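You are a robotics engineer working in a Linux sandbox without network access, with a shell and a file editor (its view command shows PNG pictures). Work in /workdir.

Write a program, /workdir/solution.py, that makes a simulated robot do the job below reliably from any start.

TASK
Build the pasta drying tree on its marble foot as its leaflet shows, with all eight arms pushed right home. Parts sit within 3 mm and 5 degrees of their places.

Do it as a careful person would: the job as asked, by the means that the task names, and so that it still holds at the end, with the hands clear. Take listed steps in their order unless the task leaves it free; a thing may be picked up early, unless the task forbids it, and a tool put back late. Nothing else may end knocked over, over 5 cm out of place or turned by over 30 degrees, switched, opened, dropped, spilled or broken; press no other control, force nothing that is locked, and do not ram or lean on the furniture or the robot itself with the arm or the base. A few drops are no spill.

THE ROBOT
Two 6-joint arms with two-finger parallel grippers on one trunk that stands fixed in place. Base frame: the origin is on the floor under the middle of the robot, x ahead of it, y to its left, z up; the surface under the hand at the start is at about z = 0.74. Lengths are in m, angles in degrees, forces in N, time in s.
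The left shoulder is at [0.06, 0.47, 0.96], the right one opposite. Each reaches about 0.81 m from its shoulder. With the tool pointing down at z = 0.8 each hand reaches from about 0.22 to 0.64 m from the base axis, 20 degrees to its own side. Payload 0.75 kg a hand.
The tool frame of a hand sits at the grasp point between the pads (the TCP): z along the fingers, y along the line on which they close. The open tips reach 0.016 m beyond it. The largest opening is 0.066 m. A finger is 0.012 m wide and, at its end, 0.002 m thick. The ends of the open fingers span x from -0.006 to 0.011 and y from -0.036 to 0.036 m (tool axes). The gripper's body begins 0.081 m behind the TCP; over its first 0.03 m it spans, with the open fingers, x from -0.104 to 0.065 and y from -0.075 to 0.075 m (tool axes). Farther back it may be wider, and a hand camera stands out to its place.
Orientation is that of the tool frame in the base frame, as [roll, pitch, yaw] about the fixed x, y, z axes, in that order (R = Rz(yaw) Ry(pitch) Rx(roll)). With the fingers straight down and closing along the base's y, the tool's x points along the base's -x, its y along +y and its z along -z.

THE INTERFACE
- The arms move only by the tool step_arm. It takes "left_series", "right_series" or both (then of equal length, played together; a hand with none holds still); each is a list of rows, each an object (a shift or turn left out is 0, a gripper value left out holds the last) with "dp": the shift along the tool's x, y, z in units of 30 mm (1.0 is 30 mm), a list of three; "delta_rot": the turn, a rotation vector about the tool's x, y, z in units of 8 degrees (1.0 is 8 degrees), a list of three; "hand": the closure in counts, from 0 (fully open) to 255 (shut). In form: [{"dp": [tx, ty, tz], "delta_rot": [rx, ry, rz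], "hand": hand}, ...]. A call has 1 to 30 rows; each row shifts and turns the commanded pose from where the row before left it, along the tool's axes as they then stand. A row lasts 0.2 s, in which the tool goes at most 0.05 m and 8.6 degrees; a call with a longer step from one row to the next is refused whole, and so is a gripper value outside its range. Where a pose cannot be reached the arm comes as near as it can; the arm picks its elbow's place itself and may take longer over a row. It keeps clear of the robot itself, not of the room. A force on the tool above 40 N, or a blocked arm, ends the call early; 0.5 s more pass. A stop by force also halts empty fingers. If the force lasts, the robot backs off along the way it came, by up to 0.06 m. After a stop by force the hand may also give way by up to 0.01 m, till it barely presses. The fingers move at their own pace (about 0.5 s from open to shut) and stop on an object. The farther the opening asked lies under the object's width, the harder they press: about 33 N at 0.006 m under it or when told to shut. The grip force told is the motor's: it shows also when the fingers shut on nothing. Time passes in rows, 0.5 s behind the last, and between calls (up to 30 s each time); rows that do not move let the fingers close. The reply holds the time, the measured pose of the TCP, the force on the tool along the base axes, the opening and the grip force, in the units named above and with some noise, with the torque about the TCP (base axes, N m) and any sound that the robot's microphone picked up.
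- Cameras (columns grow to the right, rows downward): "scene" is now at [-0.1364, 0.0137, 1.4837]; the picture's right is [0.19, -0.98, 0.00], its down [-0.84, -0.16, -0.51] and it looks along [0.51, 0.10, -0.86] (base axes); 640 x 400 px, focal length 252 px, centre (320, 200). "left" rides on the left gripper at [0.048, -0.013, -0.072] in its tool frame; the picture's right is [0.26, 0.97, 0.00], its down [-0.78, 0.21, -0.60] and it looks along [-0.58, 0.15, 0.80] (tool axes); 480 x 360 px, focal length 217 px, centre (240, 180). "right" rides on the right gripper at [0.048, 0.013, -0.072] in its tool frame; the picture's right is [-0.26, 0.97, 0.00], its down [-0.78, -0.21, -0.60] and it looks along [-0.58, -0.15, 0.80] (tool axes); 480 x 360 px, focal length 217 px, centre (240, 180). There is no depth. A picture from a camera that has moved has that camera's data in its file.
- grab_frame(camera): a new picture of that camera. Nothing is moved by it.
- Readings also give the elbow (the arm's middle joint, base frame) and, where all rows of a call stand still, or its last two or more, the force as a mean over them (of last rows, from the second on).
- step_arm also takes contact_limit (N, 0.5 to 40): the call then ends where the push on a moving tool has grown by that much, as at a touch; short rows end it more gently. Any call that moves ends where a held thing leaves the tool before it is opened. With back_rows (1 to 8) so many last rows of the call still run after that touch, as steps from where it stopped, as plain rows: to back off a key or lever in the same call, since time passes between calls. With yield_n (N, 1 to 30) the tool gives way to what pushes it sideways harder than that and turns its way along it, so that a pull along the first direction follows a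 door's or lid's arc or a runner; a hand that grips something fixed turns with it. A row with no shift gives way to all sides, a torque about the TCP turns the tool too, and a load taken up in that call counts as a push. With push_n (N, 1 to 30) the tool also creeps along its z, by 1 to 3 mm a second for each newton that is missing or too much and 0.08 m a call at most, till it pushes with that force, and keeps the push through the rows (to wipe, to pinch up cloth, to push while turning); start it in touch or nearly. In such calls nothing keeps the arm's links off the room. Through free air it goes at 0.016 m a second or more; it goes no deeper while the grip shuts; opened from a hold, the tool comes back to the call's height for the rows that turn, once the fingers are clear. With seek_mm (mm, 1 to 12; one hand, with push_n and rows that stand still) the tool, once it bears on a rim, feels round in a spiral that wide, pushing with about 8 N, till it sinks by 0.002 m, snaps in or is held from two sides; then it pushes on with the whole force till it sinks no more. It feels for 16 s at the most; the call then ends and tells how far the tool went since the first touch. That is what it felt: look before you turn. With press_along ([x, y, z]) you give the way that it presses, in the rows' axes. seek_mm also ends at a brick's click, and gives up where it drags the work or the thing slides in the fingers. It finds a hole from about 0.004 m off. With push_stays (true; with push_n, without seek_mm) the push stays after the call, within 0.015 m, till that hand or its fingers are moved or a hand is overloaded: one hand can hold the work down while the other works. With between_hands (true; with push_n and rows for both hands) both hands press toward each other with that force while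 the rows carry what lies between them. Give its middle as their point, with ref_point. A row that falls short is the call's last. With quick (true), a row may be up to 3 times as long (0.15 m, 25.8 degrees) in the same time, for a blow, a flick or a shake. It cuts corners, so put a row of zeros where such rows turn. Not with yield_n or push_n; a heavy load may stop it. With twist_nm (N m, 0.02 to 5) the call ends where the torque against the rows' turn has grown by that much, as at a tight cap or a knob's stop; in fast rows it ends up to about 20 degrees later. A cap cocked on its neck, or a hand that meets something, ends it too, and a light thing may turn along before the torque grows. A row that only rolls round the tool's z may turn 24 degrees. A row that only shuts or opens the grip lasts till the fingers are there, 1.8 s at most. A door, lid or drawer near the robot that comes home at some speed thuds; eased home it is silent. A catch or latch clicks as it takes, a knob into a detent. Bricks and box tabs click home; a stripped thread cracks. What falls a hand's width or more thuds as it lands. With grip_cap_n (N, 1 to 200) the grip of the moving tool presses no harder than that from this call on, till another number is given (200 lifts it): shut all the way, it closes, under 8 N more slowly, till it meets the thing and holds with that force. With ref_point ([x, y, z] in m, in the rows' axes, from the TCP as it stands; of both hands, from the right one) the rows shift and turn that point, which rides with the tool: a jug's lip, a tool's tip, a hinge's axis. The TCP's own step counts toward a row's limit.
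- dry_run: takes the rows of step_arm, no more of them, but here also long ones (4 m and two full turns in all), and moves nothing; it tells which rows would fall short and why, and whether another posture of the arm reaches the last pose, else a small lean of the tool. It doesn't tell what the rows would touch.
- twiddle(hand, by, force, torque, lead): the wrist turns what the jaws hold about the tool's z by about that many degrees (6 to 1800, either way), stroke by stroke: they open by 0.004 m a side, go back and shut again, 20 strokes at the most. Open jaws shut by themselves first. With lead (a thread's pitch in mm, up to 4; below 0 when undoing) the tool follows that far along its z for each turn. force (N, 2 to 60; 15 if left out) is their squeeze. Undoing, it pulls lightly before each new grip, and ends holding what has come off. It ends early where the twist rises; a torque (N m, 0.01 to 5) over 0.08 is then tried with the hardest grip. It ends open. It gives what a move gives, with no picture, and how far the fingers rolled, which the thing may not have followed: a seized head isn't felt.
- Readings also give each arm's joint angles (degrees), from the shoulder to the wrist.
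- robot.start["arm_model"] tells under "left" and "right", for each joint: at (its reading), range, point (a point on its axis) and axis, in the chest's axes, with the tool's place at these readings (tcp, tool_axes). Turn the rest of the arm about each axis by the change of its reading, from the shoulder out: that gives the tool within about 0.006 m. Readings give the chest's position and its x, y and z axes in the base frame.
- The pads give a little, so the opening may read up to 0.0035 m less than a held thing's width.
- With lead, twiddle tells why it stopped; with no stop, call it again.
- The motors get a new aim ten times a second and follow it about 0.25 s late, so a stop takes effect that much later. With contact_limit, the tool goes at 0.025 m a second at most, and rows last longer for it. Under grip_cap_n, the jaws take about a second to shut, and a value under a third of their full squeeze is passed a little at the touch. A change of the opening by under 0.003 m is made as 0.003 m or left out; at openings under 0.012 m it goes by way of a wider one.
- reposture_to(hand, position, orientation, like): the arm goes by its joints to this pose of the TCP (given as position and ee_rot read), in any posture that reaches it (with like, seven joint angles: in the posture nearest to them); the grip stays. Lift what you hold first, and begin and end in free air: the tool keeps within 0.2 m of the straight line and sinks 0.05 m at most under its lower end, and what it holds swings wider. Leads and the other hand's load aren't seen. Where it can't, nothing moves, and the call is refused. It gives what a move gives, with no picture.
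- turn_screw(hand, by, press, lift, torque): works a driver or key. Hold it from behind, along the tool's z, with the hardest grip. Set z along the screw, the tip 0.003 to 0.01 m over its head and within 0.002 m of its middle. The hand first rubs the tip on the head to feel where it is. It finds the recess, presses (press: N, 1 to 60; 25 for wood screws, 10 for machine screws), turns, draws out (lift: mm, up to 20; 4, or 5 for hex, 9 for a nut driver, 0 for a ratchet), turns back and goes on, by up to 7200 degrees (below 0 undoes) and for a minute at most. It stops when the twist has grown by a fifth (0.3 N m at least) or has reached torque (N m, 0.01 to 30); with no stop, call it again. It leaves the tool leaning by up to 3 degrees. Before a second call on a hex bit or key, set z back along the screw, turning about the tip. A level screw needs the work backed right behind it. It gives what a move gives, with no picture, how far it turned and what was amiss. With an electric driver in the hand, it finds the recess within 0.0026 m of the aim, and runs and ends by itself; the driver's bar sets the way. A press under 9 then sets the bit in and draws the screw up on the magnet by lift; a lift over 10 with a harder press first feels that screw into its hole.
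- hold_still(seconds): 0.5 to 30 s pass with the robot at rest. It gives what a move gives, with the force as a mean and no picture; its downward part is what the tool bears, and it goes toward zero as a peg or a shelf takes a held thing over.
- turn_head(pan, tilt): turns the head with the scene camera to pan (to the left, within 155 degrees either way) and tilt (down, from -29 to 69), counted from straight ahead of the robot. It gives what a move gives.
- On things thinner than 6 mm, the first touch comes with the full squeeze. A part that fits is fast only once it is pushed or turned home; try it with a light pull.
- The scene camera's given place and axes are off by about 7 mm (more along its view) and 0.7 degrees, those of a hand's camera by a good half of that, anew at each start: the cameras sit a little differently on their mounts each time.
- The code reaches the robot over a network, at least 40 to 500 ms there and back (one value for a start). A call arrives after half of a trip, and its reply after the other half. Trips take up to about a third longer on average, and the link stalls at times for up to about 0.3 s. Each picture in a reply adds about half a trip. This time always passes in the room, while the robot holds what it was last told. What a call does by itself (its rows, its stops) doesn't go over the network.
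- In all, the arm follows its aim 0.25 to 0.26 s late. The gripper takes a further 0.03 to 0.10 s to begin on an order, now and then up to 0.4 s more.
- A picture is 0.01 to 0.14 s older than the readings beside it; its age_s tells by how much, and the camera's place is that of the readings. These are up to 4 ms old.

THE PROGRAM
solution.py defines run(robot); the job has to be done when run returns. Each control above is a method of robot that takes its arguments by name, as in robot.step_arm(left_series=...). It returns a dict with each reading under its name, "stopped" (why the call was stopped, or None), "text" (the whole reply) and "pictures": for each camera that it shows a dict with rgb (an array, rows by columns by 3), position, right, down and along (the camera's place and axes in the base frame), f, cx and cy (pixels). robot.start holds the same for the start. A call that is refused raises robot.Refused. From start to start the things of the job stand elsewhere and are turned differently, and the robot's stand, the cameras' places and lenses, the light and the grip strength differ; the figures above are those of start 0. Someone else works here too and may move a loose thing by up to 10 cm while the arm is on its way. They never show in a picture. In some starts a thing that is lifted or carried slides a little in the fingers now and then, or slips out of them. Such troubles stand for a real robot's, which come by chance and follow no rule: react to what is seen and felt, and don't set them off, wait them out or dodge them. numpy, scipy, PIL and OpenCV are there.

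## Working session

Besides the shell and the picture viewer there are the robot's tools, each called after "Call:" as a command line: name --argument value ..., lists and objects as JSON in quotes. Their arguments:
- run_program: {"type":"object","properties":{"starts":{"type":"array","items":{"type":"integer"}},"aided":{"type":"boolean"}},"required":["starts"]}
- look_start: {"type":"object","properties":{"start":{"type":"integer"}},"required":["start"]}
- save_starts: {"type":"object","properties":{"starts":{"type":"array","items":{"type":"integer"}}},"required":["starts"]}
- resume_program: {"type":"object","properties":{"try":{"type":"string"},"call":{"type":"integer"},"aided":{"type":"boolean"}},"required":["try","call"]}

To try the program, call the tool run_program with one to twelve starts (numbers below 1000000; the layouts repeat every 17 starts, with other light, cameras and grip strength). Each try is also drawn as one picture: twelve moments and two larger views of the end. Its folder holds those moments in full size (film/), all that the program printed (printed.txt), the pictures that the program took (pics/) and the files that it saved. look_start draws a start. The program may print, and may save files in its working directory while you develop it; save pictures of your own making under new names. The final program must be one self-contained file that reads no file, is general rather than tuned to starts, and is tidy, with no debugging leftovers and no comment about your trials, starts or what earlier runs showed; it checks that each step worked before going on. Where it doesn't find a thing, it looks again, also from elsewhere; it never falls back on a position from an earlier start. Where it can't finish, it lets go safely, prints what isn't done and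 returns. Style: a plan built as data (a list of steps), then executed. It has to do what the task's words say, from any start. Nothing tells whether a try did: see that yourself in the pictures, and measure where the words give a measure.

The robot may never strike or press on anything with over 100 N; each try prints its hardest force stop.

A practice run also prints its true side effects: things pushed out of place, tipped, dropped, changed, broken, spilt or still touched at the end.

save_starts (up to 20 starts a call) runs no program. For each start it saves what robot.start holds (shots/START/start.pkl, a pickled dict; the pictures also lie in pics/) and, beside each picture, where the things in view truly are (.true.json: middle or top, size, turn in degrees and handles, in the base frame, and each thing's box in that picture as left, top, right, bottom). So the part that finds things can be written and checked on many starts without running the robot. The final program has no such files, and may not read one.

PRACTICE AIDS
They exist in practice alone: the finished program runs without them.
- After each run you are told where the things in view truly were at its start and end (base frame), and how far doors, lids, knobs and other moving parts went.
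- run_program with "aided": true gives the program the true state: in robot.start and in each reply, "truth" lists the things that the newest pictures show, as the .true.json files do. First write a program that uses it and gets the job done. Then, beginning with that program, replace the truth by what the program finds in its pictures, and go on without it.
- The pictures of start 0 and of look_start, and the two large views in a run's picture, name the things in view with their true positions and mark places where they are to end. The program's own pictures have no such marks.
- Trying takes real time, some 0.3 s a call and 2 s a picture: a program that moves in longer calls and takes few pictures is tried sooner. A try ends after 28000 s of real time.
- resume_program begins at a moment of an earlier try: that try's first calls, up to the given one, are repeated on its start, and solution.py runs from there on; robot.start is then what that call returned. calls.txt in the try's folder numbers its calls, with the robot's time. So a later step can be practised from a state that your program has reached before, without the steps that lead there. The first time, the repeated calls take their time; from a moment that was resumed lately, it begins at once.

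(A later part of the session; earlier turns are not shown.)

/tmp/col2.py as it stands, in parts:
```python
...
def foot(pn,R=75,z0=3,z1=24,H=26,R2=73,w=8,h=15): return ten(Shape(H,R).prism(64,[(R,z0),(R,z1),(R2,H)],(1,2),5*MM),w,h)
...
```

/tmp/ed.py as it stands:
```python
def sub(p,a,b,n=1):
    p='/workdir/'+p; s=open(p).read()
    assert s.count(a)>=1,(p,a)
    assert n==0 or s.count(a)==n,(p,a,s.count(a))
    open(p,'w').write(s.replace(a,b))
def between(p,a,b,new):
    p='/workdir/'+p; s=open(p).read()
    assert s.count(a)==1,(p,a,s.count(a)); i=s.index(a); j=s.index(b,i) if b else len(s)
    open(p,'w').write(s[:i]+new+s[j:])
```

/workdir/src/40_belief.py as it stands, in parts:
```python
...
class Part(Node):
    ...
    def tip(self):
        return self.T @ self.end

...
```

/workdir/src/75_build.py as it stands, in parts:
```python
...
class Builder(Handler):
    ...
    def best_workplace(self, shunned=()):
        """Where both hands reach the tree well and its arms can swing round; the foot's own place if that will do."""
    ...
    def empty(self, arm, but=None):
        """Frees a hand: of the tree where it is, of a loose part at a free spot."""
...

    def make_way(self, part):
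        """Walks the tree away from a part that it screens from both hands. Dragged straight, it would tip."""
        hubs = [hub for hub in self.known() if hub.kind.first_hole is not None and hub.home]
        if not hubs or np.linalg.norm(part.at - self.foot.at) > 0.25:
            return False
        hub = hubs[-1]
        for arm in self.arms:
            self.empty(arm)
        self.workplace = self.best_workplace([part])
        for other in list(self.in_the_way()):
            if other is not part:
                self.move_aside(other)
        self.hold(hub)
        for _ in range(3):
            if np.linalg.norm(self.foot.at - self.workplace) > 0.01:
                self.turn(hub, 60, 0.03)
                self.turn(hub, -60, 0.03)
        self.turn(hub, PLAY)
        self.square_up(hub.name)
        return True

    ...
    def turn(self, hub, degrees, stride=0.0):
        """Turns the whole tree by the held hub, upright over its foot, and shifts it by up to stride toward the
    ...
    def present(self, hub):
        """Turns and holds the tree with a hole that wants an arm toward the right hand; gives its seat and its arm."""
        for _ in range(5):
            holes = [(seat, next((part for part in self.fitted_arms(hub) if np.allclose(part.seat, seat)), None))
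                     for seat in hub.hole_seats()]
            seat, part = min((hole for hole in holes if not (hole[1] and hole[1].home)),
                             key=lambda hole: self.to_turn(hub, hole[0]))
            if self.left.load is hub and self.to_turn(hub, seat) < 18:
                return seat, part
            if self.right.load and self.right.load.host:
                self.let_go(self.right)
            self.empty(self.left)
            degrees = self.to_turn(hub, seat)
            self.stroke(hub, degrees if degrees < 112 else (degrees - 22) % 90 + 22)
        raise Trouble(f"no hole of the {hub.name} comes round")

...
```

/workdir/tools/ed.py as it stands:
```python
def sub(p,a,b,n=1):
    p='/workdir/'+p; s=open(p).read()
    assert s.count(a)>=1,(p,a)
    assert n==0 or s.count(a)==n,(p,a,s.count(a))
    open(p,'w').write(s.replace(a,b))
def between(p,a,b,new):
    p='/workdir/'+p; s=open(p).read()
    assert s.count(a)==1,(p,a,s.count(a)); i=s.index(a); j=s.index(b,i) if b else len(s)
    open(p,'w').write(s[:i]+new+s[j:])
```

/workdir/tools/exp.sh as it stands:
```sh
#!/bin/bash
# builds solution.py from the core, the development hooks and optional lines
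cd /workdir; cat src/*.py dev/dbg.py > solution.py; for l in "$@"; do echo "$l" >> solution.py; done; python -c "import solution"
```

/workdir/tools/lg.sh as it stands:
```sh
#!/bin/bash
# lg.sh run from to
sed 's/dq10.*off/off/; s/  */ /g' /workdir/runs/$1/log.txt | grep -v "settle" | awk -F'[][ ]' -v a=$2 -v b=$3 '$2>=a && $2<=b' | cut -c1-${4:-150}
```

```bash
cd /workdir; cat > /tmp/e.py <<'EOF'
import sys; sys.path.insert(0,'/workdir/tools')
from ed import *
sub('src/75_build.py','''        for _ in range(3):
            if np.linalg.norm(self.foot.at - self.workplace) > 0.01:
                self.turn(hub, 60, 0.03)
                self.turn(hub, -60, 0.03)
''','''        for _ in range(5):
            if np.linalg.norm(self.foot.at - self.workplace) > 0.01:
                self.turn(hub, 60, stride)
                self.turn(hub, -60, stride)
''')
sub('src/75_build.py','''        hub = hubs[-1]
''','''        hub, stride = hubs[-1], (0.02, 0.009)[len(hubs) - 1]
''')
EOF
python /tmp/e.py; ls runs/034_start32/state0604.pkl; tools/exp.sh "MAXFAIL=2" "D.way=[17]" "D.resume='/workdir/runs/034_start32/state0604.pkl'" "D.rng=np.random.default_rng(1)"; sed -n '603,606p' runs/034_start32/calls.txt | cut -c1-150
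```

```text
runs/034_start32/state0604.pkl
603 1237.5 s step_arm
604 1237.7 s grab_frame
605 1242.5 s step_arm
606 1242.7 s grab_frame
```

Call:
resume_program --try "034_start32" --call 604 --aided true

```text
start 32: the program ran to its end; ended at 1501 s after 89 calls; force stops 0; side effects: none; picture: runs/035_start32/film.png
truly, at the start (base frame, m): marble foot middle [0.479, -0.098, 0.76], turned -124.0 degrees; tall column middle [0.558, 0.173, 0.812], turned 100.0 degrees; dark hub middle [0.391, 0.33, 0.765], turned 35.0 degrees; short spacer middle [0.615, 0.067, 0.767], turned 138.0 degrees; teal hub middle [0.535, 0.061, 0.765], turned 120.0 degrees; ball finial middle [0.384, 0.221, 0.766], turned -92.0 degrees; drying arm middle [0.361, -0.363, 0.761], turned 0.0 degrees; drying arm middle [0.395, -0.357, 0.761], turned 0.0 degrees; drying arm middle [0.43, -0.351, 0.761], turned 0.0 degrees; drying arm middle [0.464, -0.344, 0.761], turned 0.0 degrees; drying arm middle [0.498, -0.338, 0.761], turned 0.0 degrees; drying arm middle [0.533, -0.332, 0.761], turned 0.0 degrees; drying arm middle [0.567, -0.325, 0.761], turned 0.0 degrees; drying arm middle [0.602, -0.319, 0.761], turned 0.0 degrees; arm rest middle [0.481, -0.341, 0.75], turned -79.0 degrees; leaflet middle [0.756, -0.273, 0.873], turned -89.0 degrees
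truly, at the end (base frame, m): marble foot middle [0.401, 0.03, 0.76], turned -137.0 degrees; tall column middle [0.401, 0.03, 0.838], turned 43.0 degrees; dark hub middle [0.401, 0.03, 0.921], turned -48.0 degrees; short spacer middle [0.401, 0.03, 0.959], turned -138.0 degrees; teal hub middle [0.402, 0.03, 0.997], turned -138.0 degrees; ball finial middle [0.401, 0.03, 1.034], turned 42.0 degrees; drying arm middle [0.318, 0.031, 0.919], turned -2.0 degrees; drying arm middle [0.397, -0.052, 0.919], turned 87.0 degrees; drying arm middle [0.483, 0.025, 0.919], turned 177.0 degrees; drying arm middle [0.406, 0.112, 0.919], turned -93.0 degrees; drying arm middle [0.341, -0.025, 0.995], turned 42.0 degrees; drying arm middle [0.455, -0.032, 0.995], turned 131.0 degrees; drying arm middle [0.463, 0.084, 0.995], turned -138.0 degrees; drying arm middle [0.348, 0.091, 0.995], turned -48.0 degrees
[693] calls 693 pics 14 cpu 7
```

```bash
cd /workdir; grep -n "stride" src/75_build.py; ls runs | tail -3; ls runs/034_start41/state0584.pkl; tools/exp.sh "MAXFAIL=2" "D.way=[17]" "D.resume='/workdir/runs/034_start41/state0584.pkl'" "D.rng=np.random.default_rng(2)"
```

```text
157:        hub, stride = hubs[-1], (0.02, 0.009)[len(hubs) - 1]
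167:                self.turn(hub, 60, stride)
168:                self.turn(hub, -60, stride)
246:    def turn(self, hub, degrees, stride=0.0):
247:        """Turns the whole tree by the held hub, upright over its foot, and shifts it by up to stride toward the
251:        drift = unit(way) * min(np.linalg.norm(way), stride)
261:                foot.blur(spread([4 + stride / MM / 2] * 2 + [0], [0, 0, 5]))
034_start46
034_start65
035_start32
runs/034_start41/state0584.pkl
```

Call:
resume_program --try "034_start41" --call 584 --aided true

```text
start 41: the program ran to its end; ended at 1566 s after 102 calls; force stops 0; side effects: none; picture: runs/036_start41/film.png
truly, at the start (base frame, m): marble foot middle [0.32, -0.057, 0.76], turned -83.0 degrees; tall column middle [0.38, 0.242, 0.812], turned -6.0 degrees; dark hub middle [0.276, 0.326, 0.765], turned 88.0 degrees; short spacer middle [0.498, 0.088, 0.767], turned 150.0 degrees; teal hub middle [0.331, 0.13, 0.765], turned 128.0 degrees; ball finial middle [0.238, 0.121, 0.766], turned -81.0 degrees; drying arm middle [0.248, -0.308, 0.761], turned 0.0 degrees; drying arm middle [0.283, -0.31, 0.761], turned 0.0 degrees; drying arm middle [0.318, -0.313, 0.761], turned 0.0 degrees; drying arm middle [0.353, -0.316, 0.761], turned 0.0 degrees; drying arm middle [0.388, -0.319, 0.761], turned 0.0 degrees; drying arm middle [0.423, -0.321, 0.761], turned 0.0 degrees; drying arm middle [0.458, -0.324, 0.761], turned 0.0 degrees; drying arm middle [0.493, -0.327, 0.761], turned 0.0 degrees; arm rest middle [0.37, -0.317, 0.75], turned -94.0 degrees; leaflet middle [0.651, 0.16, 0.873], turned 90.0 degrees
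truly, at the end (base frame, m): marble foot middle [0.321, -0.032, 0.76], turned -18.0 degrees; tall column middle [0.321, -0.032, 0.838], turned 71.0 degrees; dark hub middle [0.321, -0.032, 0.921], turned 161.0 degrees; short spacer middle [0.322, -0.032, 0.959], turned 161.0 degrees; teal hub middle [0.353, 0.141, 0.766], turned 55.0 degrees; ball finial middle [0.434, 0.32, 0.766], turned -1.0 degrees; drying arm middle [0.356, -0.105, 0.919], turned -159.0 degrees; drying arm middle [0.395, 0.004, 0.919], turned -154.0 degrees; drying arm middle [0.284, 0.042, 0.919], turned -66.0 degrees; drying arm middle [0.248, -0.066, 0.919], turned 25.0 degrees; drying arm middle [0.402, 0.207, 0.755], turned 54.0 degrees; drying arm middle [0.424, 0.089, 0.763], turned 34.0 degrees; drying arm middle [0.243, 0.003, 0.745], turned -47.0 degrees; drying arm middle [0.284, 0.191, 0.764], turned 62.0 degrees; arm rest middle [0.37, -0.318, 0.75], turned -95.0 degrees
[647] trouble (put the finial on the teal hub): the teal hub was not seen where it should be
[685] trouble (put the teal hub on the spacer): the teal hub could not be taken as it lay
[686] not done: put the teal hub on the spacer
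[686] calls 686 pics 21 cpu 85
```

```bash
cd /workdir; tools/lg.sh 036_start41 584 647 300 | grep -v "track arm\|ident"; cat tools/crop.py
```

```text
[584 0s] workplace [360. 130. 740.] foot [324.4 -52.1 740. ] table [220. 560. 555.]
[586 1197s] pic 1 left
[586 1197s] track finial OK 0.93/105 [-5.4 1.1 -0.2 -0.1 0.6 -0.3]
[588 1199s] pic 2 left
[588 1199s] track finial OK 0.89/108 [ 0.2 0.3 -1.6 0.1 0. -0.1]
[593 1207s] GRASPED left finial (0,) w 33.1 tilt 15 [ 0.5 -0. -0.4 -0. 0.1 -0. ] q [-16. 30. 112. -22. 38. 95.]
[594 1210s] SET DOWN finial [430. 320. 740.]
[597 1219s] pic 3 left
[597 1219s] track finial OK 0.94/77 0.96/77 [ 0. 0.1 0.4 0.1 -0.3 0.2]
[600 1225s] push left [ 2.9 0.8 3.3 -0.1 -0.7 0.2] F [ 1. -3.2 13.3] other [-0. 0. -0.] off 
[604 1229s] pic 4 left
[604 1229s] track finial OK 0.89/108 [ 0.3 0.1 -0.3 0.2 -0.2 0.4]
[607 1238s] pic 5 left
[607 1238s] track teal hub OK 0.95/224 [ 0. -1.2 4.1 -0.3 -0.4 -0.1]
[607 1238s] track spacer OK 0.69/59 0.71/58 [ 0.1 0.2 -0. 0. 0.2 0.2]
[607 1238s] truth foot [326, -53, 760] y-47 t0 | column [326, -54, 838] y42 t0 | dark hub [326, -54, 921] y131 t0 | spacer [326, -53, 959] y131 t0 | teal hub [326, -53, 997] y-50 t0 | d22 | d21 | d21 | d22 | d21 | d22 | d22 | d22
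[613 1248s] GRASPED left teal hub () w 55.7 tilt 40 [ 0.3 0.1 -0.8 0.1 0.1 -0.2] q [-56. 26. 74. -29. 53. 53.]
[614 1252s] TURNED -18 -16.8 F [ 4.3 -5.4 0.1] [323.9 -50.8 740. ]
[615 1254s] TURNED 2 2.4 F [-2.4 4.7 0. ] [323.9 -50.8 740. ]
[616 1254s] pic 6 left
[616 1254s] track teal hub OK 0.97/186 0.97/186 [ 0.3 0.4 -0.6 -0. -0.4 0.4]
[618 1267s] TURNED 60 59.0 F [ 3. -9.3 -0.8] [322.8 -44.5 740. ]
[620 1280s] TURNED -60 -59.0 F [ 6.9 -9.5 3.8] [324.2 -36.4 740. ]
[622 1292s] TURNED 60 58.8 F [ 2. -4.7 0.6] [323.6 -29.9 740. ]
[624 1305s] TURNED -60 -60.5 F [-1.8 -0.5 0.8] [322. -22.8 740. ]
[626 1317s] TURNED 60 60.0 F [ 5.5 -14.6 4.8] [322.8 -15.5 740. ]
[628 1330s] TURNED -60 -60.1 F [ 1.3 -2.8 -1.1] [324.3 -6.7 740. ]
[630 1342s] TURNED 60 60.0 F [ 3. -9.9 0.8] [323.9 1.5 740. ]
[632 1354s] TURNED -60 -60.4 F [ 9.9 -9.6 2.3] [325.5 11.4 740. ]
[634 1367s] TURNED 60 59.9 F [ 5.6 -13.4 1.7] [326.9 19.6 740. ]
[636 1379s] TURNED -60 -60.5 F [ 2.6 -1.8 -3.4] [329.2 29.8 740. ]
[637 1381s] TURNED 2 1.7 F [-0.6 1.5 -3. ] [329.2 29.8 740. ]
[638 1384s] TURNED 10 9.4 F [-1.4 0.1 -1.7] [326.3 33. 740. ]
[639 1386s] TURNED -4 -4.1 F [ 4.1 -4.1 -2.5] [326.3 33. 740. ]
[641 1388s] TEXT step_arm ['heard: thud, thud, thud']
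[643 1390s] pic 7 left
[643 1390s] track teal hub NO 0.28/219 0.29/204 [325.6 33. 973.9]
[645 1397s] pic 8 left
[645 1397s] track teal hub NO 0.23/218 0.25/174 [325.6 33. 973.9]
[647 1403s] pic 9 left
[647 1403s] track teal hub NO 0.30/222 0.33/221 [325.6 33. 973.9]
[647 1403s] ## trouble (put the finial on the teal hub): the teal hub was not seen where it should be
import sys,cv2,numpy as np,glob
# crop.py run x0 y0 w h scale cols n...   (coordinates in the 2x overlay)
r=glob.glob('/workdir/runs/%s*'%sys.argv[1])[0]; x,y,w,h=map(int,sys.argv[2:6]); sc=float(sys.argv[6]); cols=int(sys.argv[7]); ims=[]
for n in sys.argv[8:]:
    im=cv2.resize(cv2.imread(r+'/fit%03d.jpg'%int(n))[y:y+h,x:x+w],None,fx=sc,fy=sc,interpolation=cv2.INTER_CUBIC if sc>1 else cv2.INTER_AREA); cv2.putText(im,n,(4,16),0,0.6,(0,255,255),2); ims.append(im)
while len(ims)%cols: ims.append(ims[0]*0)
cv2.imwrite('/tmp/m.png',np.vstack([np.hstack(ims[i:i+cols]) for i in range(0,len(ims),cols)]))
```

View /workdir/runs/036_start41/film.png

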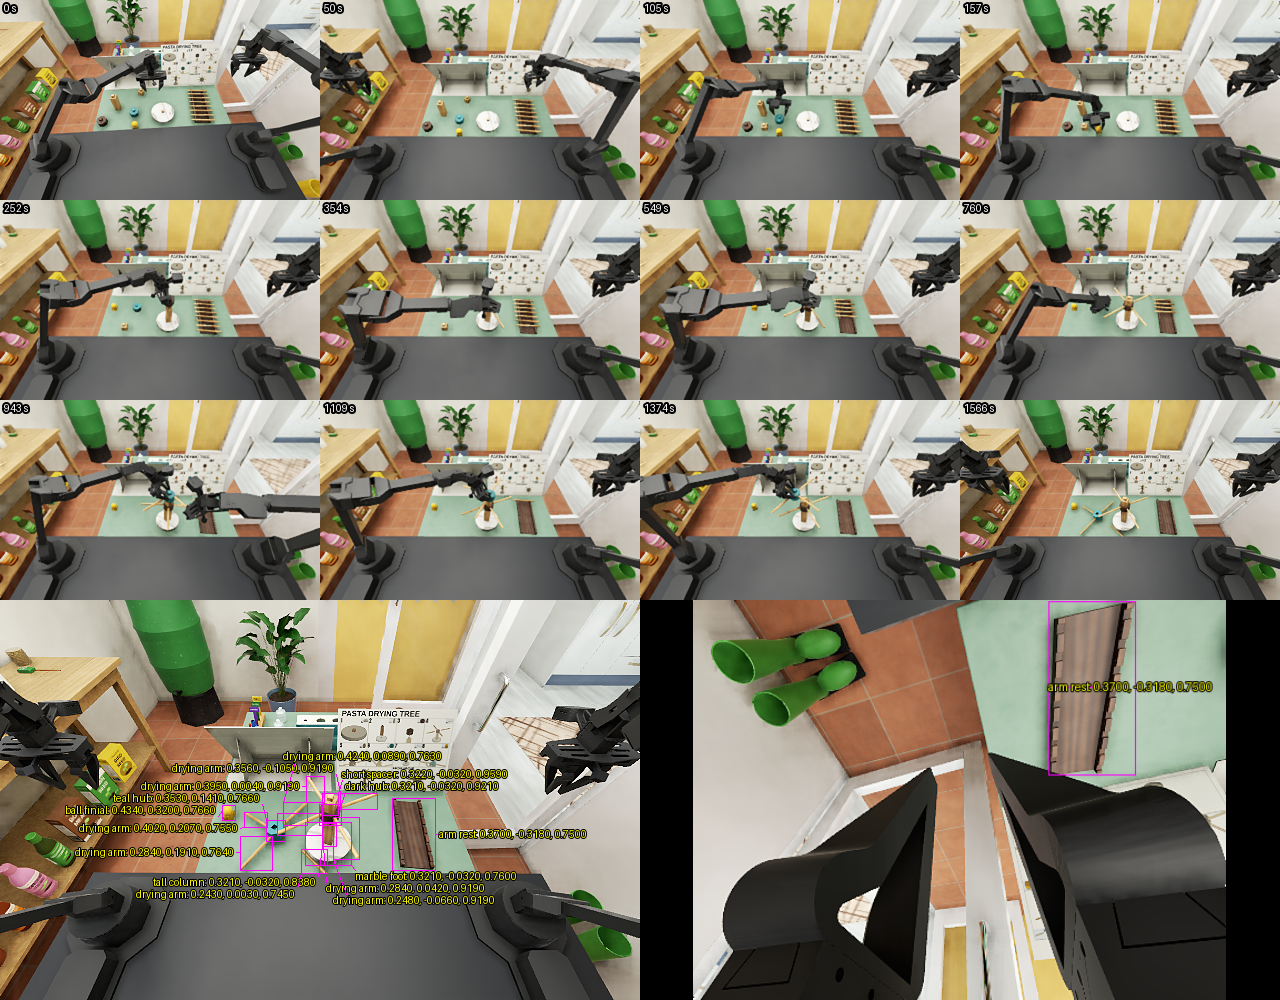

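```bash
cd /workdir; cat > /tmp/e.py <<'EOF'
import sys; sys.path.insert(0,'/workdir/tools')
from ed import *
between('src/75_build.py','''    def make_way(self, part):''','''        for arm in self.arms:
            self.empty(arm)
        self.workplace = self.best_workplace([part])''','''    def make_way(self, part):
        """Walks the tree away from a part that it screens from both hands, while it is low enough not to tip."""
        hub = self.parts["dark hub"]
        if not hub.home or self.parts["teal hub"].host or np.linalg.norm(part.at - self.foot.at) > 0.25:
            return False
''')
sub('src/75_build.py','''                self.turn(hub, 60, stride)
                self.turn(hub, -60, stride)
''','''                self.turn(hub, 60, 0.02)
                self.turn(hub, -60, 0.02)
''')
EOF
python /tmp/e.py; sed -n 150,175p src/75_build.py; tools/exp.sh "MAXFAIL=20" "D.drop=0.25"
```

```text
        raise Trouble(f"the {part.name} could not be taken as it lay")

    def make_way(self, part):
        """Walks the tree away from a part that it screens from both hands, while it is low enough not to tip."""
        hub = self.parts["dark hub"]
        if not hub.home or self.parts["teal hub"].host or np.linalg.norm(part.at - self.foot.at) > 0.25:
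            return False
        for arm in self.arms:
            self.empty(arm)
        self.workplace = self.best_workplace([part])
        for other in list(self.in_the_way()):
            if other is not part:
                self.move_aside(other)
        self.hold(hub)
        for _ in range(5):
            if np.linalg.norm(self.foot.at - self.workplace) > 0.01:
                self.turn(hub, 60, 0.02)
                self.turn(hub, -60, 0.02)
        self.turn(hub, PLAY)
        self.square_up(hub.name)
        return True

    def make_room(self):
        for part in self.parts.values():
            if part.parent is None and not part.is_arm:
                self.seek(part)
```

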